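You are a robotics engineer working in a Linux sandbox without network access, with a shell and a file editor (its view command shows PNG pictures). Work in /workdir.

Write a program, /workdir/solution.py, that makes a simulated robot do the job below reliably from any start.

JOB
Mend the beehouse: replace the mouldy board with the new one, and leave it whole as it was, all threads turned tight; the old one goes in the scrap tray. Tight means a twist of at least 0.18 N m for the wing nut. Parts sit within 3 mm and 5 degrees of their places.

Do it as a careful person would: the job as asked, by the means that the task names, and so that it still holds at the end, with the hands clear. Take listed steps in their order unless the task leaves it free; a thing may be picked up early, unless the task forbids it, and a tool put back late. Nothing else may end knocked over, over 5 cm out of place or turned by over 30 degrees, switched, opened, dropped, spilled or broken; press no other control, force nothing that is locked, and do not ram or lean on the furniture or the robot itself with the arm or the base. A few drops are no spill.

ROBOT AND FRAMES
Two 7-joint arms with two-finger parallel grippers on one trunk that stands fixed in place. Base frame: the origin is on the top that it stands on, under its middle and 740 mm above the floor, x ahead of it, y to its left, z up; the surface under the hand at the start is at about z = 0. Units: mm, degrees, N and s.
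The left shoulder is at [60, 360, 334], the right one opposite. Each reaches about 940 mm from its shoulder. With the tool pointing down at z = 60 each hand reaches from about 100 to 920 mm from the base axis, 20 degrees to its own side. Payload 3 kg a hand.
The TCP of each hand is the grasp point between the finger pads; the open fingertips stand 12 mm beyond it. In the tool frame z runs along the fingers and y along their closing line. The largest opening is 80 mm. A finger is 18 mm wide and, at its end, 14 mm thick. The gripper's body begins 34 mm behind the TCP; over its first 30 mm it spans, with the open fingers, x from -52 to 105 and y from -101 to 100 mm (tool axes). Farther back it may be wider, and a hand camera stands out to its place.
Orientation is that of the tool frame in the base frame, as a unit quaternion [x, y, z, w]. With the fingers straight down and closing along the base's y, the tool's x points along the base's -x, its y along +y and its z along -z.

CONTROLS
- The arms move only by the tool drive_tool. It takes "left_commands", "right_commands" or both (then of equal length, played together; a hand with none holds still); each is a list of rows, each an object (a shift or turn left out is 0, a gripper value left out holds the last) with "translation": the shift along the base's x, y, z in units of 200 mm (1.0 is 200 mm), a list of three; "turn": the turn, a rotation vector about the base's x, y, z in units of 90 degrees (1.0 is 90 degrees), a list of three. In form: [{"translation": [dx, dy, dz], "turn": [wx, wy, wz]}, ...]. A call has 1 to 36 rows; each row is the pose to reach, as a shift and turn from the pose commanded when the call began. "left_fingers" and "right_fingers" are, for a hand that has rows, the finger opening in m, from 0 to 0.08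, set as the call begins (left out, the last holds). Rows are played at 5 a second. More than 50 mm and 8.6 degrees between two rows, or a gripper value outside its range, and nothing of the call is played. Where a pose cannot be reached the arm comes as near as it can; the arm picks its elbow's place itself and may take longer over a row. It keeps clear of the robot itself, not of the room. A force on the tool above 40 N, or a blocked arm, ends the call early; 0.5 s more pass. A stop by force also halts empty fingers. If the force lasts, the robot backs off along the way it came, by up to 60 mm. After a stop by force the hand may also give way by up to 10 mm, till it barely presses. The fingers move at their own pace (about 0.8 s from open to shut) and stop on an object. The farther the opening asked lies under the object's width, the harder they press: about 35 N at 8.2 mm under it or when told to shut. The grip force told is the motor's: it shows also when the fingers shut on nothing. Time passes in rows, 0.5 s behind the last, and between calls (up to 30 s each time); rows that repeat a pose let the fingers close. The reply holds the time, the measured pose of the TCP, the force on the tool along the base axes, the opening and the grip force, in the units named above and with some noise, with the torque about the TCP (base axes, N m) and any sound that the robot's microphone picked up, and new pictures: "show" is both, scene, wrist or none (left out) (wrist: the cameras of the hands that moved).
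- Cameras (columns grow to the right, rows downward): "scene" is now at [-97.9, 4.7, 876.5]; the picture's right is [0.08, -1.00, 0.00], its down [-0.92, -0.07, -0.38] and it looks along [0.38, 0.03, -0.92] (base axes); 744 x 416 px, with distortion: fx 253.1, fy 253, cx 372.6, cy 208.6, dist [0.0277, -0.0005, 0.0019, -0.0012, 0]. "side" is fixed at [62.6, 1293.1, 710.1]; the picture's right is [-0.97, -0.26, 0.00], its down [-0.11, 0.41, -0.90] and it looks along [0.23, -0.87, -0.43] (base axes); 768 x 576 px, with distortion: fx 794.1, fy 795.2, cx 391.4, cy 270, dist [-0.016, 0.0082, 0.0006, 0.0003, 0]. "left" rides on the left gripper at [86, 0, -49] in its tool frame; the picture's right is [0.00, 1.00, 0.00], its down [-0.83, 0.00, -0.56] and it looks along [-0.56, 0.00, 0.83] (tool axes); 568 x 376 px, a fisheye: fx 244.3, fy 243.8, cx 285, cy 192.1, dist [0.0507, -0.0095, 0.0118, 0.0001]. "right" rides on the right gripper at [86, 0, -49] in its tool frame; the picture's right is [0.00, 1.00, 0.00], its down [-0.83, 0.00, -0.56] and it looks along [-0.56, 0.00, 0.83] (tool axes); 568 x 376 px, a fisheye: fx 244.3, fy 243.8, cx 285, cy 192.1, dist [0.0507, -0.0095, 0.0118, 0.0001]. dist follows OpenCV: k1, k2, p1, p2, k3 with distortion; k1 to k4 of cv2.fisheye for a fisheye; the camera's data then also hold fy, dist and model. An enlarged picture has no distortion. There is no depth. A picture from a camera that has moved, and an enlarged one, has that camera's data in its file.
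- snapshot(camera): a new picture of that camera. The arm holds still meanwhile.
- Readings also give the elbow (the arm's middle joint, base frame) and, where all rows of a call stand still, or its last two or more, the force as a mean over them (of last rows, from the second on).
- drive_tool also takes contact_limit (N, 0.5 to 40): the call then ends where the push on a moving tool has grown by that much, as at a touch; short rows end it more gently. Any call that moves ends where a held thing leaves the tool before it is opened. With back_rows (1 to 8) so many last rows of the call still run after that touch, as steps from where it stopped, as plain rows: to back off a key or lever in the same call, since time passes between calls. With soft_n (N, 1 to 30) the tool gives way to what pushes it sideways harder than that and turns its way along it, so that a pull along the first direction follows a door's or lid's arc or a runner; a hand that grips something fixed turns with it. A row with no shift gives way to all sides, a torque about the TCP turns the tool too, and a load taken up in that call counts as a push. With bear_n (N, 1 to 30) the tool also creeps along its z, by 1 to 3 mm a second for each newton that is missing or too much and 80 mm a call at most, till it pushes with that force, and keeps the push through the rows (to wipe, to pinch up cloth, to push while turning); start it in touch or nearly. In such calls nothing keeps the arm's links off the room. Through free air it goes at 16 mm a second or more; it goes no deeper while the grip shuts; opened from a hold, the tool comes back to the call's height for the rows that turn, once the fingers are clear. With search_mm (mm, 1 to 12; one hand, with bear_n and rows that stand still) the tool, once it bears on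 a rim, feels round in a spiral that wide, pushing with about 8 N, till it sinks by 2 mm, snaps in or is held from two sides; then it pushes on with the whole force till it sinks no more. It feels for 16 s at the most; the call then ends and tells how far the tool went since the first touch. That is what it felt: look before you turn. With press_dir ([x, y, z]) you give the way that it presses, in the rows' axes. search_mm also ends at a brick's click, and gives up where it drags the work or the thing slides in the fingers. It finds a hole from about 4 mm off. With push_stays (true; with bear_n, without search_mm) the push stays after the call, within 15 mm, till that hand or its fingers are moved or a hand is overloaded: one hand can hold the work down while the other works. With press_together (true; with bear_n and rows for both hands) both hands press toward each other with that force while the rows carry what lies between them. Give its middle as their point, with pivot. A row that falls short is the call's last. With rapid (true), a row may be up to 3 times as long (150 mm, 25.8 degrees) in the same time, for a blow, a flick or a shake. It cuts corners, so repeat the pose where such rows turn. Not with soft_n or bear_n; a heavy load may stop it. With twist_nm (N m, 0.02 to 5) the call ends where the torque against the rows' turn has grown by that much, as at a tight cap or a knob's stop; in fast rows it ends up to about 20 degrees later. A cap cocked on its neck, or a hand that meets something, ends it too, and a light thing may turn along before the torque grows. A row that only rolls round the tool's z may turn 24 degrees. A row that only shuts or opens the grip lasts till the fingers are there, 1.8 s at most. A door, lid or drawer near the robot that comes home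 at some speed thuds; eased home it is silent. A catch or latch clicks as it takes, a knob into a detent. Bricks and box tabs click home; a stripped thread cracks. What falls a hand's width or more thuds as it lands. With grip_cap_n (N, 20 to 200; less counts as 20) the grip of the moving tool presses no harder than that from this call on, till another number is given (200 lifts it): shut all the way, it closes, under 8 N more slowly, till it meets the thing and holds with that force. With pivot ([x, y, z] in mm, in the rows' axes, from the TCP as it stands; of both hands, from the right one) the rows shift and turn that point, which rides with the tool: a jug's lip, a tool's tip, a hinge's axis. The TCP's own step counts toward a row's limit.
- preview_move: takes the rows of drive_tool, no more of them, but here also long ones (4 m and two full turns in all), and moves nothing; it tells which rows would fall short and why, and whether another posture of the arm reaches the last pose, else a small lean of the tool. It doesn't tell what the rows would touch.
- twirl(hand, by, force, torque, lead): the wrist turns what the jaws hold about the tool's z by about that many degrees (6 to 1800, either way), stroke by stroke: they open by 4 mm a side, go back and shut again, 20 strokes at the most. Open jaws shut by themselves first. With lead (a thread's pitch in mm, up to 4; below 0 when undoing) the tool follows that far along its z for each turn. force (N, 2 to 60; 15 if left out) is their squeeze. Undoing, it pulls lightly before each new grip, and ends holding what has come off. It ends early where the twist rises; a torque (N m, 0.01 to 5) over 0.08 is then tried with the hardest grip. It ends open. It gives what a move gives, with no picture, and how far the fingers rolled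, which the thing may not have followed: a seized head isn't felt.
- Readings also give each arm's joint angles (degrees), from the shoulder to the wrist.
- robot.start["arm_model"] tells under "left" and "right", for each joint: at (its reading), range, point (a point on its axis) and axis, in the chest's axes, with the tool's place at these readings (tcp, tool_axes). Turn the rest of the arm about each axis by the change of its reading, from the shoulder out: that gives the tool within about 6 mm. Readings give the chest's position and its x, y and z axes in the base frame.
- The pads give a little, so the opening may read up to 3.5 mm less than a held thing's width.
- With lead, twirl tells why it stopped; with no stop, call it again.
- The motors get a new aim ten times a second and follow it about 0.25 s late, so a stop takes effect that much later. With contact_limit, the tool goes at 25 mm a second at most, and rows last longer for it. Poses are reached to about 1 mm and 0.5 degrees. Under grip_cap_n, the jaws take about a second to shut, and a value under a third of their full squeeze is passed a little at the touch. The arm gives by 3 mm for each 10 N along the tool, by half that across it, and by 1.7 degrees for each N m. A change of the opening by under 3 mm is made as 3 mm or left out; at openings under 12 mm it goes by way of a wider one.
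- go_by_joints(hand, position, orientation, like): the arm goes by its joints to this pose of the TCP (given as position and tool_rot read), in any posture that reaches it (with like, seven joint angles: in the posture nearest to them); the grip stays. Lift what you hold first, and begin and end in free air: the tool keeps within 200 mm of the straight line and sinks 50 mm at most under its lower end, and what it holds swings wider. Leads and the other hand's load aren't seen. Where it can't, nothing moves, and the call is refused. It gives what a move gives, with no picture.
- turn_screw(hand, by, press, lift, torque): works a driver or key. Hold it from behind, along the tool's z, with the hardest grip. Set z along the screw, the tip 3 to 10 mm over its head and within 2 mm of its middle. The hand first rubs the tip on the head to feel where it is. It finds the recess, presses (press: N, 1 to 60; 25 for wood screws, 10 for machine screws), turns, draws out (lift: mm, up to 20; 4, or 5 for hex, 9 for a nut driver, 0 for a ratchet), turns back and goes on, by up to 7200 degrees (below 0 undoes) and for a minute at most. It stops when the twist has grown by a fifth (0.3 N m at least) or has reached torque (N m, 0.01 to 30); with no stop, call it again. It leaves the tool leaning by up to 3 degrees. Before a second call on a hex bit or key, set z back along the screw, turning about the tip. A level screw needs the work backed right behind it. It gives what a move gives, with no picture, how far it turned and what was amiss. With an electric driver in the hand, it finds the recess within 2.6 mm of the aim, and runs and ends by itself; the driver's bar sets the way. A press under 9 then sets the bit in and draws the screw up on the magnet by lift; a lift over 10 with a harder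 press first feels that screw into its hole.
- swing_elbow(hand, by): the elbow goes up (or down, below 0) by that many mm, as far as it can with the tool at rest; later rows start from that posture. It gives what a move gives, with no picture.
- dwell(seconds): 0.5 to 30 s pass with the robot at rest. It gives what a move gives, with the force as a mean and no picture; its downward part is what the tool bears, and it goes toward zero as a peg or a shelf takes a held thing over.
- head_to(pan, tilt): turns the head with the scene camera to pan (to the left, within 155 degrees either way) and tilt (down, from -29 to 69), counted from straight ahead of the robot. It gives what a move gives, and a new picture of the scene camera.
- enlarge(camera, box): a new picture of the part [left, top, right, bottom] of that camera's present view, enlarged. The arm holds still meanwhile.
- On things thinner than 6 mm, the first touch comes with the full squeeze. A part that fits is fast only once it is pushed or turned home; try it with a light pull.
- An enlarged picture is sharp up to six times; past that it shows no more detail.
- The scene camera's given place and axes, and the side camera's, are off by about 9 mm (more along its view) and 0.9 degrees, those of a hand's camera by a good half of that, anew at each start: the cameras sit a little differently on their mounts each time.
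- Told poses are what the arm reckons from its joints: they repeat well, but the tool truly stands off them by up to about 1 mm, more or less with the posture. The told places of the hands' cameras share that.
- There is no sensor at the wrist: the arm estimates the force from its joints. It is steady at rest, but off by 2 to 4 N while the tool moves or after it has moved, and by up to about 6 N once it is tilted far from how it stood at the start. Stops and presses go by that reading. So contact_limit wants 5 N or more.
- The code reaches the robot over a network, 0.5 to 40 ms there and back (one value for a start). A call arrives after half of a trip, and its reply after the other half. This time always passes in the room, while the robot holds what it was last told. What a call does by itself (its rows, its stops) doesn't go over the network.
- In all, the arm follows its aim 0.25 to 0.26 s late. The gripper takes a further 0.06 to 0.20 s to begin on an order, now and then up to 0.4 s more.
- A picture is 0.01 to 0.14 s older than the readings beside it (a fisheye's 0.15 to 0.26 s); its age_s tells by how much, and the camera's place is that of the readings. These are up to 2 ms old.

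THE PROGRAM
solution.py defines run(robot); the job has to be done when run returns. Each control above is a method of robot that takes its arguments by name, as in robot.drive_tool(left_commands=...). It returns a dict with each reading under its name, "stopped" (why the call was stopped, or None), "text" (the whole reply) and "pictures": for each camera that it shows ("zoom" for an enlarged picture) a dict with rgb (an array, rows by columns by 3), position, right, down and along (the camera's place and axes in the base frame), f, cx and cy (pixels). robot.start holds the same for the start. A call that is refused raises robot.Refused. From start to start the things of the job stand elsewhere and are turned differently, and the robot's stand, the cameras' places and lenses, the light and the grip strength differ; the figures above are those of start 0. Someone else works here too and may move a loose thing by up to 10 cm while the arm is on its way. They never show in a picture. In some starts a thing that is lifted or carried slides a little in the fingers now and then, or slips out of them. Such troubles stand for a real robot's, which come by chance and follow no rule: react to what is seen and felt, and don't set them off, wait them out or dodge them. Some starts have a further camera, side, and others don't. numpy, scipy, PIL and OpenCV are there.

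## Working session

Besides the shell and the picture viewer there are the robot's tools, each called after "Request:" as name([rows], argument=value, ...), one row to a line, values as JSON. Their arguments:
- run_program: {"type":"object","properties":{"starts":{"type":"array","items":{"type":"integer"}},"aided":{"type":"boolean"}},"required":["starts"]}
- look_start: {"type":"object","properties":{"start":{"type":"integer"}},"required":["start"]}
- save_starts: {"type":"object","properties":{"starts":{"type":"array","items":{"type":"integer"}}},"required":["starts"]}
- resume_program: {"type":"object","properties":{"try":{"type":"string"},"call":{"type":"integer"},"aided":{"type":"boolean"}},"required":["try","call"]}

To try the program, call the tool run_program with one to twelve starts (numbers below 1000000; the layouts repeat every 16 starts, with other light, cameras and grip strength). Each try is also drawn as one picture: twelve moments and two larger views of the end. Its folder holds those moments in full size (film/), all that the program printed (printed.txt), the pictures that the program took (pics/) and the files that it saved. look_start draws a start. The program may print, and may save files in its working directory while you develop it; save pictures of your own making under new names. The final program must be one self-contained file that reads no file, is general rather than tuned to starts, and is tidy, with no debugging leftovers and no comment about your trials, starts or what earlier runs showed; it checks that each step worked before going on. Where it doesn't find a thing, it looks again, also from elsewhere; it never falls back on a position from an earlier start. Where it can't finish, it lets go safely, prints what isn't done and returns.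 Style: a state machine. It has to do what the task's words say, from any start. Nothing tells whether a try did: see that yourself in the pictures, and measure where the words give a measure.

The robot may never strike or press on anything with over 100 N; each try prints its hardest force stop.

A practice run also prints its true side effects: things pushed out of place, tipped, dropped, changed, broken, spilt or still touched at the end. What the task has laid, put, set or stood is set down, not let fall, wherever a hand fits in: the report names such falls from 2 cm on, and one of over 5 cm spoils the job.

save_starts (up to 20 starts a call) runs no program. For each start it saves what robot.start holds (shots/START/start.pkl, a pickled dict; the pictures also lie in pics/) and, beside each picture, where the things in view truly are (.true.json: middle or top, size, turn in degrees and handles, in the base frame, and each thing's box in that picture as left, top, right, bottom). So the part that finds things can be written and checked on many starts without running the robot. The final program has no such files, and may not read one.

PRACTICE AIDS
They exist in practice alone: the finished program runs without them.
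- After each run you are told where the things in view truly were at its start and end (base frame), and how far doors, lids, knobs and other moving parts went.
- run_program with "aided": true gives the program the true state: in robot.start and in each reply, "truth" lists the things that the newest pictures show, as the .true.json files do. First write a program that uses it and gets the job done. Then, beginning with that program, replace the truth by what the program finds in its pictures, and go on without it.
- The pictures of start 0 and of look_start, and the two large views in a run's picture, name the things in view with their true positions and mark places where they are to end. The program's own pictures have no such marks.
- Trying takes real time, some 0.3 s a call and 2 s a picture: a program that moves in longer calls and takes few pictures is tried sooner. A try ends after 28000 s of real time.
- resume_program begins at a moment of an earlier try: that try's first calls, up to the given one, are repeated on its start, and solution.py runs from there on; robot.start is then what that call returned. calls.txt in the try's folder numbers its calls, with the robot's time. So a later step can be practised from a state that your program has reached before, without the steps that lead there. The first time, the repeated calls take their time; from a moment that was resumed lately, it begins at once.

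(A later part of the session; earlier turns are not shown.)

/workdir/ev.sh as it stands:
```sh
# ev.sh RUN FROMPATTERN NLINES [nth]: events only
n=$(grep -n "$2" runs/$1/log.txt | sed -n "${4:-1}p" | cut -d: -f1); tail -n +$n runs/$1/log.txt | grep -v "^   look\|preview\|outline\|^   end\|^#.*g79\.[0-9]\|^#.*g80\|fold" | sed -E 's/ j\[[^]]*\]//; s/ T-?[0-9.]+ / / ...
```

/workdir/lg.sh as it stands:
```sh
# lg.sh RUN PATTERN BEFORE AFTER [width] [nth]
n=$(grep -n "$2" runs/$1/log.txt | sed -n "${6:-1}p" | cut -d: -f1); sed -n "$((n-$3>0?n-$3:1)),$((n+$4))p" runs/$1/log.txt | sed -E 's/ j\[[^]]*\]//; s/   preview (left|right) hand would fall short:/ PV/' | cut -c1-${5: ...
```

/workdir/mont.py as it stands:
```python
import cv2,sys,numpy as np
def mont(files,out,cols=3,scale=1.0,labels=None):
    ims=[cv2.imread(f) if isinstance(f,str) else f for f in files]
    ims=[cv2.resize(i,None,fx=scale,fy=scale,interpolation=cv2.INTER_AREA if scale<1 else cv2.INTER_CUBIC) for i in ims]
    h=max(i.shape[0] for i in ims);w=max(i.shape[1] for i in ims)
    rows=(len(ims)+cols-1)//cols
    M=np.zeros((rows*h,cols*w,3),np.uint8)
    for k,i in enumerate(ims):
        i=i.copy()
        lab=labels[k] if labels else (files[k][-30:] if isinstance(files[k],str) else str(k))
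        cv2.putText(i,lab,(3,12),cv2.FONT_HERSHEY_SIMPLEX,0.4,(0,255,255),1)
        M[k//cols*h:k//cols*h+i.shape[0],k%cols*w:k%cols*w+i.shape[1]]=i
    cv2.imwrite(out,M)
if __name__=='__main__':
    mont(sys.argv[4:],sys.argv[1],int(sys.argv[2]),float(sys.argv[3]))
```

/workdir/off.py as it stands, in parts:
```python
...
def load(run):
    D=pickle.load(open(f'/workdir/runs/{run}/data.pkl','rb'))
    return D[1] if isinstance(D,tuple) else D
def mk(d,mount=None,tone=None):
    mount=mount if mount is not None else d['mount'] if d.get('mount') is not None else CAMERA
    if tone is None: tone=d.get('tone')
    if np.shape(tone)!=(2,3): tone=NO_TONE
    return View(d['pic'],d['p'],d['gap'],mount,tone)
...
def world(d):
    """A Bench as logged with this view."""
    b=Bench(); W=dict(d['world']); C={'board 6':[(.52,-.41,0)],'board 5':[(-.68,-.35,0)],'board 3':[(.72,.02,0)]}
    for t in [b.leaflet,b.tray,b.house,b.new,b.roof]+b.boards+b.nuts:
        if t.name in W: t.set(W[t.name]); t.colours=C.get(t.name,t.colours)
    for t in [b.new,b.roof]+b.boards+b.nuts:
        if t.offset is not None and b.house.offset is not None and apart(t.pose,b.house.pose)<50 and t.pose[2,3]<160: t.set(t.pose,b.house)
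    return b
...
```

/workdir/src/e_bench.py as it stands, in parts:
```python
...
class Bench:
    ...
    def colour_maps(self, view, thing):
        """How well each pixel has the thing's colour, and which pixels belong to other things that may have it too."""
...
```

Request:
run_program(starts=[56,57,58,59,60,61,62,63,64,65,66,67], aided=true)

```text
start 56: the program ran to its end; ended at 721 s after 405 calls; force stops 0; side effects: none; picture: runs/035_start56/film.png
truly, at the start (base frame, mm): blue nest board middle [235.0, 170.0, 30.0], turned -90.0 degrees; white nest board middle [235.0, 170.0, 46.0], turned -90.0 degrees; red nest board middle [235.0, 170.0, 62.0], turned -90.0 degrees; new board middle [409.0, 387.0, 8.0], turned 143.0 degrees; green nest board middle [235.0, 170.0, 94.0], turned -90.0 degrees; orange nest board middle [235.0, 170.0, 110.0], turned -90.0 degrees; nest roof middle [235.0, 170.0, 133.0], turned -90.0 degrees; wing nut middle [190.0, 170.0, 158.0], turned -90.0 degrees; wing nut middle [280.0, 170.0, 158.0], turned -90.0 degrees; mouldy board middle [235.0, 170.0, 78.0], turned -90.0 degrees; scrap tray top [229.0, -183.0, 4.0], turned -113.0 degrees; leaflet middle [555.0, 70.0, 133.0], turned -84.0 degrees
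truly, at the end (base frame, mm): blue nest board middle [235.0, 168.0, 30.0], turned -90.0 degrees; white nest board middle [235.0, 168.0, 46.0], turned -90.0 degrees; red nest board middle [235.0, 168.0, 62.0], turned -90.0 degrees; new board middle [376.0, 326.0, 8.0], turned -75.0 degrees; green nest board middle [570.0, -335.0, 8.0], turned -121.0 degrees; orange nest board middle [435.0, -215.0, 8.0], turned 15.0 degrees; nest roof middle [300.0, -5.0, 15.0], turned 0.0 degrees; wing nut middle [399.0, 47.0, 10.0], turned -166.0 degrees; wing nut middle [405.0, -65.0, 10.0], turned 180.0 degrees; mouldy board middle [345.0, -335.0, 8.0], turned -105.0 degrees; scrap tray top [229.0, -183.0, 4.0], turned -113.0 degrees
DROP near wing nut [399.2 46.5 213.6 -171.7]
Mishap: dropped on purpose
DROP far wing nut [356.8 63.6 213.9 -69.9]
Mishap: dropped on purpose
Mishap: there is no place for the board 4
Mishap: there is no place for the board 4
Mishap: there is no place for the board 4
Mishap: there is no place for the board 4
Mishap: there is no place for the board 4
Mishap: there is no place for the board 4
Mishap: there is no place for the board 4
Mishap: there is no place for the board 4
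Mishap: there is no place for the board 4
Mishap: there is no place for the board 4
Not done: the roof is not in its place; the board 6 is not in its place; the board 5 is not in its place; the new board is not in its place; the near wing nut is not known to be tight; the far wing nut is not known to be tight; the mouldy board is not in the tray

start 57: the program ran to its end; ended at 916 s after 574 calls; force stops 0; side effects: none; picture: runs/035_start57/film.png
truly, at the start (base frame, mm): blue nest board middle [235.0, 70.0, 30.0], turned -90.0 degrees; white nest board middle [235.0, 70.0, 46.0], turned -90.0 degrees; red nest board middle [235.0, 70.0, 62.0], turned -90.0 degrees; new board middle [104.0, 195.0, 8.0], turned 92.0 degrees; green nest board middle [235.0, 70.0, 94.0], turned -90.0 degrees; orange nest board middle [235.0, 70.0, 110.0], turned -90.0 degrees; nest roof middle [235.0, 70.0, 133.0], turned -90.0 degrees; wing nut middle [190.0, 70.0, 158.0], turned -90.0 degrees; wing nut middle [280.0, 70.0, 158.0], turned -90.0 degrees; mouldy board middle [235.0, 70.0, 78.0], turned -90.0 degrees; scrap tray top [383.0, -301.0, 4.0], turned -52.0 degrees; leaflet middle [528.0, 94.0, 133.0], turned -74.0 degrees; scrap tray middle [383.0, -301.0, 14.0], turned -52.0 degrees
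truly, at the end (base frame, mm): blue nest board middle [235.0, 69.0, 30.0], turned -90.0 degrees; white nest board middle [235.0, 69.0, 46.0], turned -90.0 degrees; red nest board middle [235.0, 69.0, 62.0], turned -90.0 degrees; new board middle [104.0, 195.0, 8.0], turned 92.0 degrees; green nest board middle [301.0, 206.0, 8.0], turned -106.0 degrees; orange nest board middle [602.0, -335.0, 8.0], turned -120.0 degrees; nest roof middle [269.0, -110.0, 15.0], turned 0.0 degrees; wing nut middle [511.0, -215.0, 10.0], turned 45.0 degrees; wing nut middle [388.0, -154.0, 10.0], turned 19.0 degrees; mouldy board middle [385.0, -300.0, 12.0], turned -51.0 degrees; scrap tray top [383.0, -301.0, 4.0], turned -52.0 degrees
DROP near wing nut [435.3 -85.1 213.4 -79.6]
Mishap: dropped on purpose
DROP far wing nut [547.4 -112.9 303.8 33.5]
Mishap: dropped on purpose
Mishap: the right hand was stopped in row 15 (right hand): the held thing left the tool; the commanded pose is now the measured one
DROP roof [232.4 68.7 183.5 0.3]
Mishap: dropped on purpose
Mishap: no hand can get at the new board
Mishap: no hand can get at the new board
Mishap: no hand can get at the new board
Mishap: no hand can get at the new board
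Mishap: no hand can get at the new board
Mishap: no hand can get at the new board
Mishap: no hand can get at the new board
Mishap: no hand can get at the new board
Mishap: no hand can get at the new board
Not done: the roof is not in its place; the board 6 is not in its place; the board 5 is not in its place; the new board is not in its place; the near wing nut is not known to be tight; the far wing nut is not known to be tight

start 58: the program ran to its end; ended at 987 s after 645 calls; force stops 0; side effects: none; picture: runs/035_start58/film.png
truly, at the start (base frame, mm): blue nest board middle [285.0, 120.0, 30.0], turned -90.0 degrees; white nest board middle [285.0, 120.0, 46.0], turned -90.0 degrees; red nest board middle [285.0, 120.0, 62.0], turned -90.0 degrees; new board middle [228.0, 275.0, 8.0], turned 131.0 degrees; green nest board middle [285.0, 120.0, 94.0], turned -90.0 degrees; orange nest board middle [285.0, 120.0, 110.0], turned -90.0 degrees; nest roof middle [285.0, 120.0, 133.0], turned -90.0 degrees; wing nut middle [240.0, 120.0, 158.0], turned -90.0 degrees; wing nut middle [330.0, 120.0, 158.0], turned -90.0 degrees; mouldy board middle [285.0, 120.0, 78.0], turned -90.0 degrees; scrap tray top [334.0, -250.0, 4.0], turned -119.0 degrees; leaflet middle [611.0, 217.0, 133.0], turned -102.0 degrees
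truly, at the end (base frame, mm): blue nest board middle [285.0, 120.0, 30.0], turned -90.0 degrees; white nest board middle [285.0, 120.0, 45.0], turned -90.0 degrees; red nest board middle [285.0, 120.0, 61.0], turned -90.0 degrees; new board middle [286.0, 120.0, 77.0], turned -90.0 degrees; green nest board middle [286.0, 120.0, 93.0], turned -90.0 degrees; orange nest board middle [286.0, 120.0, 109.0], turned -90.0 degrees; nest roof middle [286.0, 121.0, 132.0], turned -90.0 degrees; wing nut middle [240.0, 120.0, 157.0], turned 19.0 degrees; wing nut middle [330.0, 120.0, 157.0], turned -80.0 degrees; mouldy board middle [332.0, -248.0, 12.0], turned 62.0 degrees; scrap tray top [334.0, -250.0, 4.0], turned -119.0 degrees
The near wing nut bears 0.52 N m.
DROP far wing nut [522.8 -171.7 216.3 -82.5]
Mishap: dropped on purpose
The far wing nut bears 0.59 N m.
Done.

start 59: the program ran to its end; ended at 1320 s after 863 calls; force stops 0; side effects: none; picture: runs/035_start59/film.png
truly, at the start (base frame, mm): blue nest board middle [285.0, 220.0, 30.0], turned -90.0 degrees; white nest board middle [285.0, 220.0, 46.0], turned -90.0 degrees; red nest board middle [285.0, 220.0, 62.0], turned -90.0 degrees; new board middle [357.0, 373.0, 8.0], turned -75.0 degrees; green nest board middle [285.0, 220.0, 94.0], turned -90.0 degrees; orange nest board middle [285.0, 220.0, 110.0], turned -90.0 degrees; nest roof middle [285.0, 220.0, 133.0], turned -90.0 degrees; wing nut middle [240.0, 220.0, 158.0], turned -90.0 degrees; wing nut middle [330.0, 220.0, 158.0], turned -90.0 degrees; mouldy board middle [285.0, 220.0, 78.0], turned -90.0 degrees; scrap tray top [309.0, -180.0, 4.0], turned -67.0 degrees; leaflet middle [596.0, 206.0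, 133.0], turned -94.0 degrees; slate foot middle [285.0, 220.0, 81.0], turned -90.0 degrees
truly, at the end (base frame, mm): blue nest board middle [283.0, 220.0, 30.0], turned -90.0 degrees; white nest board middle [283.0, 220.0, 45.0], turned -90.0 degrees; red nest board middle [283.0, 220.0, 61.0], turned -90.0 degrees; new board middle [283.0, 221.0, 77.0], turned -90.0 degrees; green nest board middle [283.0, 221.0, 93.0], turned -90.0 degrees; orange nest board middle [282.0, 220.0, 109.0], turned -90.0 degrees; nest roof middle [284.0, 220.0, 132.0], turned -90.0 degrees; wing nut middle [238.0, 220.0, 157.0], turned 23.0 degrees; wing nut middle [328.0, 220.0, 157.0], turned -74.0 degrees; mouldy board middle [311.0, -180.0, 12.0], turned -68.0 degrees; scrap tray top [309.0, -180.0, 4.0], turned -67.0 degrees
DROP roof [355.1 112.2 203.5 0.1]
Mishap: dropped on purpose
Mishap: the roof has slipped
DROP board 5 [551.7 -120.5 222.4 38.5]
Mishap: dropped on purpose
Mishap: the board 5 is not where it was
Mishap: the board 5 is not where it was
Mishap: the board 5 is not where it was
Mishap: the board 5 is not where it was
The near wing nut bears 0.50 N m.
DROP far wing nut [435.8 129.6 173.5 -177.6]
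Mishap: dropped on purpose
The far wing nut bears 0.63 N m.
Done.

start 60: the program ran to its end; ended at 1224 s after 792 calls; force stops 0; side effects: none; picture: runs/035_start60/film.png
truly, at the start (base frame, mm): blue nest board middle [285.0, 220.0, 30.0], turned -90.0 degrees; white nest board middle [285.0, 220.0, 46.0], turned -90.0 degrees; red nest board middle [285.0, 220.0, 62.0], turned -90.0 degrees; new board middle [267.0, 589.0, 8.0], turned -16.0 degrees; green nest board middle [285.0, 220.0, 94.0], turned -90.0 degrees; orange nest board middle [285.0, 220.0, 110.0], turned -90.0 degrees; nest roof middle [285.0, 220.0, 133.0], turned -90.0 degrees; wing nut middle [240.0, 220.0, 158.0], turned -90.0 degrees; wing nut middle [330.0, 220.0, 158.0], turned -90.0 degrees; mouldy board middle [285.0, 220.0, 78.0], turned -90.0 degrees; scrap tray top [198.0, -141.0, 4.0], turned -80.0 degrees; leaflet middle [585.0, 155.0, 133.0], turned -74.0 degrees
truly, at the end (base frame, mm): blue nest board middle [286.0, 219.0, 30.0], turned -90.0 degrees; white nest board middle [286.0, 219.0, 45.0], turned -90.0 degrees; red nest board middle [286.0, 220.0, 61.0], turned -90.0 degrees; new board middle [285.0, 219.0, 77.0], turned -90.0 degrees; green nest board middle [286.0, 220.0, 93.0], turned -90.0 degrees; orange nest board middle [287.0, 219.0, 109.0], turned -90.0 degrees; nest roof middle [285.0, 220.0, 132.0], turned -90.0 degrees; wing nut middle [241.0, 219.0, 157.0], turned 18.0 degrees; wing nut middle [331.0, 219.0, 157.0], turned -73.0 degrees; mouldy board middle [198.0, -141.0, 12.0], turned 100.0 degrees; scrap tray top [198.0, -141.0, 4.0], turned -80.0 degrees
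DROP far wing nut [349.7 180.3 216.2 16.6]
Mishap: dropped on purpose
DROP board 6 [283.8 220.1 184.1 -0.0]
Mishap: dropped on purpose
DROP board 5 [390.2 142.0 219.1 32.3]
Mishap: dropped on purpose
Mishap: the board 5 has slipped
The near wing nut bears 0.71 N m.
The far wing nut bears 0.53 N m.
Done.

start 61: the program ran to its end; ended at 884 s after 598 calls; force stops 0; side effects: none; picture: runs/035_start61/film.png
truly, at the start (base frame, mm): blue nest board middle [235.0, 120.0, 30.0], turned -90.0 degrees; white nest board middle [235.0, 120.0, 46.0], turned -90.0 degrees; red nest board middle [235.0, 120.0, 62.0], turned -90.0 degrees; new board middle [331.0, 385.0, 8.0], turned -166.0 degrees; green nest board middle [235.0, 120.0, 94.0], turned -90.0 degrees; orange nest board middle [235.0, 120.0, 110.0], turned -90.0 degrees; nest roof middle [235.0, 120.0, 133.0], turned -90.0 degrees; wing nut middle [190.0, 120.0, 158.0], turned -90.0 degrees; wing nut middle [280.0, 120.0, 158.0], turned -90.0 degrees; mouldy board middle [235.0, 120.0, 78.0], turned -90.0 degrees; scrap tray top [339.0, -151.0, 4.0], turned -99.0 degrees; leaflet middle [589.0, 198.0, 133.0], turned -92.0 degrees; scrap tray middle [339.0, -151.0, 14.0], turned -99.0 degrees
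truly, at the end (base frame, mm): blue nest board middle [235.0, 119.0, 30.0], turned -90.0 degrees; white nest board middle [235.0, 119.0, 45.0], turned -90.0 degrees; red nest board middle [235.0, 119.0, 61.0], turned -90.0 degrees; new board middle [234.0, 119.0, 77.0], turned -90.0 degrees; green nest board middle [235.0, 119.0, 93.0], turned -90.0 degrees; orange nest board middle [236.0, 119.0, 109.0], turned -90.0 degrees; nest roof middle [235.0, 119.0, 132.0], turned -90.0 degrees; wing nut middle [190.0, 119.0, 157.0], turned 22.0 degrees; wing nut middle [280.0, 119.0, 157.0], turned -64.0 degrees; mouldy board middle [339.0, -151.0, 12.0], turned 81.0 degrees; scrap tray top [339.0, -151.0, 4.0], turned -99.0 degrees
The near wing nut bears 0.65 N m.
The far wing nut bears 0.62 N m.
Done.

start 62: the program ran to its end; ended at 1035 s after 681 calls; force stops 0; side effects: none; picture: runs/035_start62/film.png
truly, at the start (base frame, mm): blue nest board middle [285.0, 220.0, 30.0], turned -90.0 degrees; white nest board middle [285.0, 220.0, 46.0], turned -90.0 degrees; red nest board middle [285.0, 220.0, 62.0], turned -90.0 degrees; new board middle [289.0, 402.0, 8.0], turned -61.0 degrees; green nest board middle [285.0, 220.0, 94.0], turned -90.0 degrees; orange nest board middle [285.0, 220.0, 110.0], turned -90.0 degrees; nest roof middle [285.0, 220.0, 133.0], turned -90.0 degrees; wing nut middle [240.0, 220.0, 158.0], turned -90.0 degrees; wing nut middle [330.0, 220.0, 158.0], turned -90.0 degrees; mouldy board middle [285.0, 220.0, 78.0], turned -90.0 degrees; scrap tray top [230.0, -160.0, 4.0], turned -105.0 degrees; leaflet middle [549.0, 165.0, 133.0], turned -85.0 degrees; slate foot middle [285.0, 220.0, 81.0],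 turned -90.0 degrees
truly, at the end (base frame, mm): blue nest board middle [286.0, 219.0, 30.0], turned -90.0 degrees; white nest board middle [286.0, 219.0, 45.0], turned -90.0 degrees; red nest board middle [286.0, 219.0, 61.0], turned -90.0 degrees; new board middle [287.0, 220.0, 77.0], turned -90.0 degrees; green nest board middle [287.0, 219.0, 93.0], turned -90.0 degrees; orange nest board middle [287.0, 219.0, 109.0], turned -90.0 degrees; nest roof middle [286.0, 219.0, 132.0], turned -90.0 degrees; wing nut middle [241.0, 219.0, 157.0], turned 17.0 degrees; wing nut middle [331.0, 219.0, 157.0], turned -77.0 degrees; mouldy board middle [229.0, -159.0, 12.0], turned 75.0 degrees; scrap tray top [230.0, -160.0, 4.0], turned -105.0 degrees
DROP new board [284.3 218.1 185.3 0.6]
Mishap: dropped on purpose
DROP board 5 [516.9 -268.0 220.9 98.1]
Mishap: dropped on purpose
The near wing nut bears 0.57 N m.
The far wing nut bears 0.68 N m.
Done.

start 63: the program ran to its end; ended at 2703 s after 8491 calls; force stops 0; side effects: nest mouldy was dropped, not set down; picture: runs/035_start63/film.png
truly, at the start (base frame, mm): blue nest board middle [285.0, 120.0, 30.0], turned -90.0 degrees; white nest board middle [285.0, 120.0, 46.0], turned -90.0 degrees; red nest board middle [285.0, 120.0, 62.0], turned -90.0 degrees; new board middle [299.0, 446.0, 8.0], turned 1.0 degrees; green nest board middle [285.0, 120.0, 94.0], turned -90.0 degrees; orange nest board middle [285.0, 120.0, 110.0], turned -90.0 degrees; nest roof middle [285.0, 120.0, 133.0], turned -90.0 degrees; wing nut middle [240.0, 120.0, 158.0], turned -90.0 degrees; wing nut middle [330.0, 120.0, 158.0], turned -90.0 degrees; mouldy board middle [285.0, 120.0, 78.0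], turned -90.0 degrees; scrap tray top [437.0, -149.0, 4.0], turned -104.0 degrees; leaflet middle [571.0, 181.0, 133.0], turned -101.0 degrees; scrap tray middle [437.0, -149.0, 14.0], turned -104.0 degrees
truly, at the end (base frame, mm): blue nest board middle [285.0, 119.0, 30.0], turned -90.0 degrees; white nest board middle [285.0, 119.0, 46.0], turned -90.0 degrees; red nest board middle [285.0, 119.0, 62.0], turned -90.0 degrees; new board middle [376.0, 280.0, 8.0], turned -45.0 degrees; green nest board middle [421.0, -289.0, 8.0], turned 45.0 degrees; orange nest board middle [270.0, -34.0, 8.0], turned 0.0 degrees; nest roof middle [601.0, -335.0, 15.0], turned -90.0 degrees; wing nut middle [285.0, 311.0, 10.0], turned -30.0 degrees; wing nut middle [150.0, -64.0, 10.0], turned 3.0 degrees; mouldy board middle [434.0, -147.0, 12.0], turned -104.0 degrees; scrap tray top [437.0, -149.0, 4.0], turned -104.0 degrees
DROP board 4 [433.8 -147.9 132.7 -14.2]
Mishap: dropped on purpose
Mishap: no hand can get at the board 4
Mishap: no hand can get at the board 4
Mishap: no hand can get at the board 4
Mishap: the board 4 is not where it was
Mishap: no hand can get at the board 4
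Mishap: no hand can get at the board 4
Mishap: the board 4 is not where it was
Mishap: no hand can get at the board 4
Mishap: the board 4 is not where it was
Mishap: no hand can get at the board 4
Not done: the roof is not in its place; the board 6 is not in its place; the board 5 is not in its place; the new board is not in its place; the near wing nut is not known to be tight; the far wing nut is not known to be tight; the mouldy board is not in the tray

start 64: the program ran to its end; ended at 451 s after 293 calls; force stops 0; side effects: none; picture: runs/035_start64/film.png
truly, at the start (base frame, mm): blue nest board middle [285.0, 170.0, 30.0], turned -90.0 degrees; white nest board middle [285.0, 170.0, 46.0], turned -90.0 degrees; red nest board middle [285.0, 170.0, 62.0], turned -90.0 degrees; new board middle [267.0, 373.0, 8.0], turned -178.0 degrees; green nest board middle [285.0, 170.0, 94.0], turned -90.0 degrees; orange nest board middle [285.0, 170.0, 110.0], turned -90.0 degrees; nest roof middle [285.0, 170.0, 133.0], turned -90.0 degrees; wing nut middle [240.0, 170.0, 158.0], turned -90.0 degrees; wing nut middle [330.0, 170.0, 158.0], turned -90.0 degrees; mouldy board middle [285.0, 170.0, 78.0], turned -90.0 degrees; scrap tray top [208.0, -84.0, 4.0], turned -75.0 degrees; leaflet middle [600.0, 98.0, 133.0], turned -88.0 degrees
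truly, at the end (base frame, mm): blue nest board middle [285.0, 169.0, 30.0], turned -90.0 degrees; white nest board middle [285.0, 169.0, 46.0], turned -90.0 degrees; red nest board middle [285.0, 169.0, 62.0], turned -90.0 degrees; new board middle [361.0, 25.0, 8.0], turned 45.0 degrees; green nest board middle [525.0, -229.0, 8.0], turned -15.0 degrees; orange nest board middle [375.0, -319.0, 8.0], turned -45.0 degrees; nest roof middle [401.0, -132.0, 15.0], turned -35.0 degrees; wing nut middle [495.0, -350.0, 10.0], turned -104.0 degrees; wing nut middle [416.0, 287.0, 10.0], turned -132.0 degrees; mouldy board middle [208.0, -83.0, 12.0], turned 105.0 degrees; scrap tray top [207.0, -84.0, 4.0], turned -74.0 degrees; scrap tray middle [207.0, -84.0, 14.0], turned -74.0 degrees; slate foot middle [285.0, 169.0, 81.0], turned -90.0 degrees; leaflet middle [600.0, 98.0, 133.0], turned -88.0 degrees
DROP far wing nut [417.3 287.4 213.5 46.2]
Mishap: dropped on purpose
DROP roof [375.5 -133.9 203.8 26.4]
Mishap: dropped on purpose
Mishap: the right hand has no free way
Mishap: the right hand has no free way
Mishap: the right hand has no free way
Mishap: the right hand has no free way
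Mishap: the right hand has no free way
Mishap: the right hand has no free way
Mishap: the right hand has no free way
Mishap: the right hand has no free way
Mishap: the right hand has no free way
Mishap: the right hand has no free way
Not done: the roof is not in its place; the board 6 is not in its place; the board 5 is not in its place; the new board is not in its place; the near wing nut is not known to be tight; the far wing nut is not known to be tight

start 65: the program ran to its end; ended at 393 s after 206 calls; force stops 0; side effects: none; picture: runs/035_start65/film.png
truly, at the start (base frame, mm): blue nest board middle [235.0, 170.0, 30.0], turned -90.0 degrees; white nest board middle [235.0, 170.0, 46.0], turned -90.0 degrees; red nest board middle [235.0, 170.0, 62.0], turned -90.0 degrees; new board middle [359.0, 345.0, 8.0], turned 76.0 degrees; green nest board middle [235.0, 170.0, 94.0], turned -90.0 degrees; orange nest board middle [235.0, 170.0, 110.0], turned -90.0 degrees; nest roof middle [235.0, 170.0, 133.0], turned -90.0 degrees; wing nut middle [190.0, 170.0, 158.0], turned -90.0 degrees; wing nut middle [280.0, 170.0, 158.0], turned -90.0 degrees; mouldy board middle [235.0, 170.0, 78.0], turned -90.0 degrees; scrap tray top [295.0, -125.0, 4.0], turned -122.0 degrees; leaflet middle [583.0, 154.0, 133.0], turned -90.0 degrees
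truly, at the end (base frame, mm): blue nest board middle [234.0, 168.0, 30.0], turned -90.0 degrees; white nest board middle [234.0, 168.0, 46.0], turned -90.0 degrees; red nest board middle [234.0, 168.0, 62.0], turned -90.0 degrees; new board middle [359.0, 345.0, 8.0], turned 76.0 degrees; green nest board middle [480.0, -184.0, 8.0], turned -15.0 degrees; orange nest board middle [330.0, 25.0, 8.0], turned 60.0 degrees; nest roof middle [375.0, -335.0, 15.0], turned -90.0 degrees; wing nut middle [419.0, 100.0, 10.0], turned -156.0 degrees; wing nut middle [406.0, 221.0, 10.0], turned 50.0 degrees; mouldy board middle [616.0, -155.0, 8.0], turned -45.0 degrees; scrap tray top [295.0, -125.0, 4.0], turned -122.0 degrees; leaflet middle [583.0, 154.0, 133.0], turned -90.0 degrees; scrap tray middle [295.0, -125.0, 14.0], turned -122.0 degrees
DROP board 4 [288.9 32.3 234.7 66.6]
Mishap: dropped on purpose
Mishap: the left hand has no free way
Mishap: the left hand has no free way
Mishap: the left hand has no free way
Mishap: the left hand has no free way
Mishap: the left hand has no free way
Mishap: the left hand has no free way
Mishap: the left hand has no free way
Mishap: the left hand has no free way
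Mishap: the left hand has no free way
Mishap: the left hand has no free way
Not done: the roof is not in its place; the board 6 is not in its place; the board 5 is not in its place; the new board is not in its place; the near wing nut is not known to be tight; the far wing nut is not known to be tight; the mouldy board is not in the tray

start 66: the program ran to its end; ended at 869 s after 592 calls; force stops 0; side effects: none; picture: runs/035_start66/film.png
truly, at the start (base frame, mm): blue nest board middle [285.0, 120.0, 30.0], turned -90.0 degrees; white nest board middle [285.0, 120.0, 46.0], turned -90.0 degrees; red nest board middle [285.0, 120.0, 62.0], turned -90.0 degrees; new board middle [319.0, 343.0, 8.0], turned -78.0 degrees; green nest board middle [285.0, 120.0, 94.0], turned -90.0 degrees; orange nest board middle [285.0, 120.0, 110.0], turned -90.0 degrees; nest roof middle [285.0, 120.0, 133.0], turned -90.0 degrees; wing nut middle [240.0, 120.0, 158.0], turned -90.0 degrees; wing nut middle [330.0, 120.0, 158.0], turned -90.0 degrees; mouldy board middle [285.0, 120.0, 78.0], turned -90.0 degrees; scrap tray top [204.0, -145.0, 4.0], turned -94.0 degrees; leaflet middle [577.0, 0.0, 133.0], turned -88.0 degrees
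truly, at the end (base frame, mm): blue nest board middle [285.0, 120.0, 30.0], turned -90.0 degrees; white nest board middle [286.0, 120.0, 45.0], turned -90.0 degrees; red nest board middle [286.0, 120.0, 61.0], turned -90.0 degrees; new board middle [285.0, 120.0, 77.0], turned -90.0 degrees; green nest board middle [286.0, 120.0, 93.0], turned -90.0 degrees; orange nest board middle [286.0, 120.0, 109.0], turned -90.0 degrees; nest roof middle [285.0, 120.0, 132.0], turned -90.0 degrees; wing nut middle [240.0, 120.0, 157.0], turned 20.0 degrees; wing nut middle [330.0, 120.0, 157.0], turned -62.0 degrees; mouldy board middle [202.0, -143.0, 12.0], turned 86.0 degrees; scrap tray top [204.0, -145.0, 4.0], turned -94.0 degrees
The near wing nut bears 0.51 N m.
The far wing nut bears 0.28 N m.
Done.

start 67: the program ran to its end; ended at 735 s after 770 calls; force stops 0; side effects: nest mouldy was dropped, not set down; picture: runs/035_start67/film.png
truly, at the start (base frame, mm): blue nest board middle [285.0, 120.0, 30.0], turned -90.0 degrees; white nest board middle [285.0, 120.0, 46.0], turned -90.0 degrees; red nest board middle [285.0, 120.0, 62.0], turned -90.0 degrees; new board middle [279.0, 360.0, 8.0], turned 136.0 degrees; green nest board middle [285.0, 120.0, 94.0], turned -90.0 degrees; orange nest board middle [285.0, 120.0, 110.0], turned -90.0 degrees; nest roof middle [285.0, 120.0, 133.0], turned -90.0 degrees; wing nut middle [240.0, 120.0, 158.0], turned -90.0 degrees; wing nut middle [330.0, 120.0, 158.0], turned -90.0 degrees; mouldy board middle [285.0, 120.0, 78.0], turned -90.0 degrees; scrap tray top [278.0, -190.0, 4.0], turned -58.0 degrees; leaflet middle [604.0, 224.0, 133.0], turned -91.0 degrees
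truly, at the end (base frame, mm): blue nest board middle [285.0, 119.0, 30.0], turned -90.0 degrees; white nest board middle [285.0, 119.0, 46.0], turned -90.0 degrees; red nest board middle [285.0, 119.0, 62.0], turned -90.0 degrees; new board middle [279.0, 360.0, 8.0], turned 136.0 degrees; green nest board middle [585.0, -94.0, 8.0], turned -30.0 degrees; orange nest board middle [390.0, 280.0, 8.0], turned -60.0 degrees; nest roof middle [421.0, -53.0, 15.0], turned 30.0 degrees; wing nut middle [151.0, -65.0, 10.0], turned 10.0 degrees; wing nut middle [283.0, -47.0, 10.0], turned -81.0 degrees; mouldy board middle [301.0, -193.0, 12.0], turned 121.0 degrees; scrap tray top [278.0, -190.0, 4.0], turned -58.0 degrees
DROP roof [422.2 -53.4 199.4 120.1]
Mishap: dropped on purpose
DROP board 4 [287.6 118.9 185.6 0.3]
Mishap: dropped on purpose
DROP board 4 [307.2 -219.8 215.7 16.9]
Mishap: dropped on purpose
Mishap: no hand can get at the board 4
Mishap: no hand can get at the board 4
Mishap: no hand can get at the board 4
Mishap: no hand can get at the board 4
Mishap: no hand can get at the board 4
Mishap: no hand can get at the board 4
Mishap: no hand can get at the board 4
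Mishap: no hand can get at the board 4
Mishap: no hand can get at the board 4
Mishap: no hand can get at the board 4
Not done: the roof is not in its place; the board 6 is not in its place; the board 5 is not in its place; the new board is not in its place; the near wing nut is not known to be tight; the far wing nut is not known to be tight; the mouldy board is not in the tray
```

```bash
cd /workdir; ./lg.sh 035_start56 "no place for" 14 12 170 | grep -v "^   look"; grep -c preview runs/035_start56/log.txt; echo ---64; ./lg.sh 035_start64 "no free way" 16 8 220| grep -v "^   look"; echo ---65; ./lg.sh 035_start65 "no free way" 16 8 220| grep -v "^   look"
```

```text
#235 451.3 r n2 [221.8 167.8 106.2] 0 F[0 0 0] T0.10 g69.1  
#236 453.6 r n9 [222.2 167.7 84.1] 0 F[-2 -0 -0] T-0.10 g69.1  
#237 455.4 r n2 [222.2 167.8 84.3] 0 F[-1 -0 -0] T-0.11 g57.2  
#238 459.3 r n17 [222.5 167.2 197.2] 0 F[-0 1 -3] T0.02 g57.2  
   fit [-0.1 -0.2  0.2] [ 0.1  0.1 -0.1] 0.92
   hold board 4 [-12.6  -0.2  13.8] err[0.1 0.1 0.4 0.2] tilt0
> bring right  scrap tray
#241 466.3 r n27 [242.7 -188.5 63.1] 158 F[1 -0 0] T0.00 g57.2  
   fit [-0.1 -0.   0.1] [ 0. -0.  0.] 0.89
   hold board 4 [-12.5  -0.2  13.7] err[0.4 -0.2 0.7 -0.4] tilt13
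   track scrap tray True 0.92 [227.3 -182.0 0.0 -22.7] err[-1.7 1.0 10.0 0.3] tiltNone
> bring right  scrap tray
PRINT Mishap: there is no place for the board 4
== recover at call 242
> clear right
#243 471.7 r n20 [242.4 -188.6 229.8] 158 F[1 0 -3] T0.14 g57.2  
   fit [ 0.1 -0.  -0.1] [-0.  -0.1 -0. ] 0.93
   hold board 4 [-12.6  -0.2  13.8] err[0.0 -0.3 0.3 0.6] tilt13
> bring right 
#246 479.1 r n19 [334.8 -340.5 58.6] 30 F[1 0 -0] T0.25 g57.2  
   fit [-0.2  0.   0. ] [-0.   0.1 -0. ] 0.9
   hold board 4 [-12.4  -0.2  13.8] err[-0.1 -0.4 0.7 0.1] tilt6
> set_down right  
0
---64
   hold board 4 [-12.3  -0.   12.8] err[0.4 -0.2 0.1 -0.3] tilt0
   track scrap tray True 0.91 [208.1 -82.7 0.0 15.1] err[1.1 1.3 10.0 -0.9] tiltNone
> set_down right 
#226 430.2 r n16 [219.8 -79.9 17.4] -165 F[0 0 0] T-0.08 g57.4 row 14 (right changed by as much as was asked; the 
   lower 0.6
#227 432.2 r n6 [219.5 -79.8 61.9] -165 F[0 0 0] T-0.17 g69.5  
   end 1.2
   track board 4 True 0.94 [207.7 -82.9 4.0 -164.7] err[-0.3 0.1 0.0 0.3] tilt0
== scrap at call 228
> view_house
 PV row 25 (row 25: joint 1 at its end (1 is at the shoulder); short by 5.0 mm and 4.0 degrees; another posture of the arm reaches the last pose)
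 PV row 1, 2, 3, 4, 5, 6, 7, 8, 9, 10 (row 1: the arm would meet the robot's body; short by 30.0 mm and 0.0 degrees; another posture of the arm reaches the last pose)
 PV row 1, 2, 3, 4, 5, 6, 7, 8, 9, 10 (row 1: the arm would meet the robot's body; short by 30.0 mm and 0.0 degrees; another posture of the arm reaches the last pose)
 PV row 1, 2, 3, 4, 5, 6, 7, 8, 9, 10, 11, 12, 13, 14, 15, 16 (row 1: the arm would meet the robot's body; short by 31.0 mm and 0.0 degrees; another posture of the arm reaches the last pose)
 PV row 1, 2, 3, 4, 5, 6, 7, 8, 9, 10, 11, 12, 13, 14, 15, 16 (row 1: the arm would meet the robot's body; short by 31.0 mm and 0.0 degrees; another posture of the arm reaches the last pose)
PRINT Mishap: the right hand has no free way
== recover at call 233
> clear right
#234 434.9 r n20 [219.2 -79.8 72.8] -165 F[0 -0 0] T-0.25 g80.0  right hand out of reach, approached as far as the arm can: row 3 (row 3: the arm would meet the robot's body; short by 9.0 mm and 0.0 degrees)
== scrap at call 234
> view_house
 PV row 25 (row 25: joint 1 at its end (1 is at the shoulder); short by 5.0 mm and 3.0 degrees; another posture of the arm reaches the last pose)
 PV row 1, 2, 3, 4, 5, 6, 7, 8, 9, 10 (row 1: the arm would meet the robot's body; short by 38.0 mm and 0.0 degrees; another posture of the arm reaches the last pose)
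 PV row 1, 2, 3, 4, 5, 6, 7, 8, 9, 10 (row 1: the arm would meet the robot's body; short by 38.0 mm and 0.0 degrees; another posture of the arm reaches the last pose)
---65
   fit [-1.2 -0.1 -1.2] [ 0.1  5.9 -0.9] 0.79
   hold board 4 [13.8  0.1 15.1] err[-0.7 -0.1 0.9 -0.2] tilt6
> bring left 
#201 381.2 l n23 [604.0 -165.8 58.9] -134 F[0 0 -2] T0.10 g57.6  
   fit [-0.1  0.1 -0. ] [ 0.1  0.  -0.1] 0.71
   hold board 4 [13.7  0.1 15.1] err[-0.3 0.1 0.3 -0.1] tilt1
> set_down left  
#203 385.0 l n16 [604.6 -166.2 14.2] -134 F[-1 1 -0] T0.07 g57.4 row 14 (left changed by as much as was asked; the  
   lower 0.6
#204 386.9 l n6 [604.4 -165.5 58.8] -134 F[-0 -0 -2] T0.08 g69.4  
   end 0.1
   track board 4 True 0.89 [615.2 -155.4 0.0 44.9] err[-0.8 -0.4 0.0 -0.1] tilt0
== scrap at call 205
PRINT Mishap: the left hand has no free way
== recover at call 205
> clear left
#206 393.4 l n21 [604.1 -165.5 230.1] -134 F[-1 -0 -2] T0.07 g80.0  
== scrap at call 206
PRINT Mishap: the left hand has no free way
== recover at call 206
> clear left
== scrap at call 206
```

```bash
cd /workdir && echo ---63; ./ev.sh 035_start63 "DROP" 26; grep "preview" runs/035_start63/log.txt | sed -E 's/[0-9.]+/N/g' | cut -c1-200 | sort | uniq -c | sort -rn | head -5; echo ---67; ./ev.sh 035_start67 "DROP" 22 3; echo ---57; ./lg.sh 035_start57 "no hand can" 10 3 150
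```

```text
---63
DROP board 4 [433.8 -147.9 132.7 -14.2]
#194 386.8 r n2 [422.0 -144.8 158.4] -14 F[1 0 -1] g0.0 
PRINT Mishap: dropped on purpose
== recover at call 194
> clear right
#195 389.5 r n11 [422.1 -144.6 229.5] -14 F[-1 1 -0] g0.0 
> trace board 4
> locate board 4
 patches [522.3 -5.5] [304.2 91.6] [685.2 717.6]
 track board 4 False [542.6 2.8 19.6 -5.4] err[107.2 147.3 15.0 8.6] tilt0
 PIN board 4 True [542.6 2.8 19.6 -5.4] tilt21 err[107.2 147.3 15.0 8.6] tilt0
> relay board 4
== scrap at call 210
> relay board 4
> drag board 4
PRINT Mishap: no hand can get at the board 4
== recover at call 210
> clear right
> trace board 4
> locate board 4
 patches [340.7 102.3] [674.4 724.3]
 PIN board 4 False [542.6 2.8 19.6 -5.4] tilt21 err[107.2 147.3 15.0 8.6] tilt0
 track board 4 True [626.8 426.3 175.1 -82.3] err[193.2 566.9 168.0 -68.3] tilt0
 PIN board 4 True [626.8 426.3 175.1 -82.3] tilt52 err[193.2 566.9 168.0 -68.3] tilt0
> relay board 4
== scrap at call 228
   3750    preview right hand would fall short: row N, N, N (row N: the arm would meet the other arm; short by N mm and N degrees; no clear posture reaches the last pose from here)
   1315    preview right hand would fall short: row N, N, N, N, N (row N: the arm would meet the other arm; short by N mm and N degrees; no clear posture reaches the last pose from here)
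   1221    preview right hand would fall short: row N, N, N, N, N, N (row N: the arm would meet the other arm; short by N mm and N degrees; no clear posture reaches the last pose from here)
    917    preview right hand would fall short: row N, N (row N: the arm would meet the other arm; short by N mm and N degrees; no clear posture reaches the last pose from here)
    531    preview right hand would fall short: row N, N, N, N (row N: the arm would meet the other arm; short by N mm and N degrees; no clear posture reaches the last pose from here)
---67
DROP board 4 [307.2 -219.8 215.7 16.9]
#235 412.5 r n2 [295.0 -223.2 241.5] 17 F[1 0 -1] g0.0 
PRINT Mishap: dropped on purpose
== recover at call 235
> clear right
> trace board 4
> locate board 4
 patches [19.2 -4.7] [580.3 23.9] [ 736.7 -274.2] [ 69.2 343.5]
 PIN board 4 False [306.7 -220.0 0.0 16.9] tilt0 err[5.7 -27.0 -4.0 165.9] tilt0
 track board 4 False [609.7 40.3 31.6 -1.3] err[308.8 229.8 26.7 147.7] tilt0
 PIN board 4 True [609.7 40.3 31.6 -1.3] tilt26 err[308.8 229.8 26.7 147.7] tilt0
> relay board 4
== scrap at call 262
> relay board 4
> drag board 4
PRINT Mishap: no hand can get at the board 4
== recover at call 262
> clear right
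> trace board 4
> locate board 4
 patches [ 745.4 -371. ] [ 90.1 335.5] [ 85.9 -343.6]
 PIN board 4 False [609.7 40.3 31.6 -1.3] tilt26 err[308.8 229.8 26.7 147.7] tilt0
---57
== scrap at call 353
> view_house
#355 665.0 r n12 [222.5 14.9 210.1] -0 F[1 0 -1] T0.23 g80.1  
   look 91 #356
   track beehouse True 0.78 [234.2 68.9 0.0 0.4] err[-0.8 -0.1 -70.0 0.4] tilt0
   end 1.6
   examine board 3 False [[0.78, 0.02, 0.0]]
== restack at call 356
> relay new board
> drag new board
PRINT Mishap: no hand can get at the new board
== recover at call 356
> clear right
#357 673.5 r n5 [222.5 14.8 229.9] -0 F[-0 -1 -1] T0.20 g80.1  
```

```bash
cd /workdir && grep -n "^#22[0-9]\|^#23[0-4]" runs/035_start64/log.txt | cut -c1-130; grep "^#20[0-6]" runs/035_start65/log.txt | cut -c1-120;  grep -n "look " runs/035_start63/log.txt | awk -F'#' '$2>194 && $2<212' | tr '\n' ' '; grep -n "look " runs/035_start67/log.txt | awk -F'#' '$2>235 && $2<263' | tr '\n' ' '; grep "examine" runs/035_start6[37]/log.txt; grep -A1 "reserved" runs/035_start57/log.txt | cut -c1-250; cat t21.py | head -30
```

```text
303:#220 412.8 r n2 [273.2 169.5 83.7] -0 F[0 -1 0] T0.06 g57.4 j[104 33 -34 121 32 36 47]  
304:#221 416.7 r n17 [273.5 169.2 197.1] -0 F[0 -1 -1] T-0.13 g57.4 j[111 19 -45 121 18 46 56]  
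309:#224 425.6 r n32 [219.2 -80.7 61.9] -163 F[1 1 0] T-0.09 g57.4 j[162 -18 -117 163 -63 18 -92]  
315:#226 430.2 r n16 [219.8 -79.9 17.4] -165 F[0 0 0] T-0.08 g57.4 j[157 -44 -120 157 -93 36 -73] row 14 (right changed by as much
317:#227 432.2 r n6 [219.5 -79.8 61.9] -165 F[0 0 0] T-0.17 g69.5 j[145 -41 -106 161 -83 40 -80]  
331:#234 434.9 r n20 [219.2 -79.8 72.8] -165 F[0 -0 0] T-0.25 g80.0 j[142 -41 -102 162 -80 40 -82]  right hand out of reach, appro
#201 381.2 l n23 [604.0 -165.8 58.9] -134 F[0 0 -2] T0.10 g57.6 j[45 58 0 68 -8 54 -85]  
#203 385.0 l n16 [604.6 -166.2 14.2] -134 F[-1 1 -0] T0.07 g57.4 j[45 64 0 66 -8 50 -84] row 14 (left changed by as much
#204 386.9 l n6 [604.4 -165.5 58.8] -134 F[-0 -0 -2] T0.08 g69.4 j[45 58 1 69 -8 53 -84]  
#206 393.4 l n21 [604.1 -165.5 230.1] -134 F[-1 -0 -2] T0.07 g80.0 j[44 44 2 67 -8 68 -86]  
285:   look 37 #198 288:   look 38 #201 289:   look 39 #202 291:   look 40 #205 292:   look 41 #206 294:   look 42 #209 295:   look 43 #210 335:   look 45 #238 338:   look 46 #241 339:   look 47 #242 351:   look 48 #253 352:   look 49 #254 354:   look 50 #257 355:   look 51 #258 357:   look 52 #261 358:   look 53 #262 runs/035_start63/log.txt:   examine board 6 False [[0.48, -0.41, 0.0]]
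runs/035_start63/log.txt:   examine board 5 False [[-0.71, -0.35, 0.0]]
runs/035_start63/log.txt:   examine board 4 True [[-0.11, -0.28, 0.0], [-0.21, -0.05, -0.0], [-0.25, 0.11, -0.0]]
runs/035_start67/log.txt:   examine board 6 False [[0.61, -0.46, 0.0]]
runs/035_start67/log.txt:   examine board 5 False [[-0.64, -0.39, 0.0]]
runs/035_start67/log.txt:   examine board 4 True [[-0.06, -0.33, 0.0], [-0.14, -0.11, -0.0], [-0.21, 0.05, -0.0]]
   reserved new board[270.0 -80.0 0.0 75.0] roof[390.0 -80.0 0.0 90.0] board 6[555.0 -215.0 0.0 105.0] near wing nut[585.0 -320.0 0.0 105.0] far wing nut[480.0 -365.0 0.0 105.0]
> relay new board
   reserved roof[270.0 -110.0 0.0 90.0] board 6[390.0 -95.0 0.0 75.0] board 5[585.0 -335.0 0.0 150.0] near wing nut[510.0 -215.0 0.0 45.0] far wing nut[615.0 -230.0 0.0 150.0]
== unscrew at call 29
from t16 import *
import sys
def sim(n,seed=None):
    t=time.time(); J,b,h=setup(n); s=f'{n}: '
    if seed is not None:
        r=np.random.default_rng(seed*16+n); p=b.tray.pose
        for _ in range(50):
            q=frame((*r.uniform(-70,70,2),0))@p
            if b.room(TRAY,q,[b.tray])>15: b.tray.set(q); break
    direct=h.takes(h.right,b.new,b.new.pose); relay=not direct and n!=9
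    parts=[b.new]*relay+[b.roof,b.boards[5],b.boards[4]]+b.nuts
    for margin in (30,22,14):
        b.reserved={}
        for part in parts:
            arms=[h.right]+[h.left]*(part is b.new)
            pl=next((p for p in b.free_places(part,arms,margin,[b.new]*(n==9)) if all(h.takes(a,part,p,a is h.left) for a in arms)),None)
            if pl is None: break
            b.reserved[part]=pl
        else: break
    else: margin=None
    for part,p in b.reserved.items(): part.set(p)
    return J,b,h,s+f'{margin} {len(b.reserved)}/{len(parts)} {time.time()-t:.0f}s'
if __name__=='__main__':
    ims=[]
    for n in range(16):
        J,b,h,s=sim(n,eval(sys.argv[1])); print(s,end=' | ')
        im=np.zeros((330,240,3),np.uint8)
        for i,t in enumerate(b.things()):
            for x,y,z in t.skin(): cv2.circle(im,(int((x+50)/3.5),int((620-y)/3.5)),1,(0,255,255) if t is b.new else (0,0,255) if t.shape is NUT else (0,200,0) if t.shape is BOARD else (0,120,255) if t.shape is ROOF else (200,200,200),-1)
        cv2.putText(im,str(n),(200,20),0,.6,(255,255,255)); ims.append(im)
```

```bash
cd /workdir && cat > t54.py <<'E'
from off import *
ims=[]
for run,ks,col in (('035_start63',(37,),[[-0.11,-0.28,0],[-0.21,-0.05,0],[-0.25,0.11,0]]),('035_start67',(45,),[[-0.06,-0.33,0],[-0.14,-0.11,0],[-0.21,0.05,0]])):
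    D=load(run)
    for k in ks:
        d=D[k]; v=mk(d); b=world(d); t=b.boards[3]; t.colours=col
        ims.append(v.picture['rgb'][...,::-1].copy()); m,kn=b.colour_maps(v,t); ims.append((np.dstack([m,kn*.6,m])*255).astype(np.uint8))
mont(ims,'v/a.png',2,1.3)
E
python t54.py
```

```text
(no output)
```

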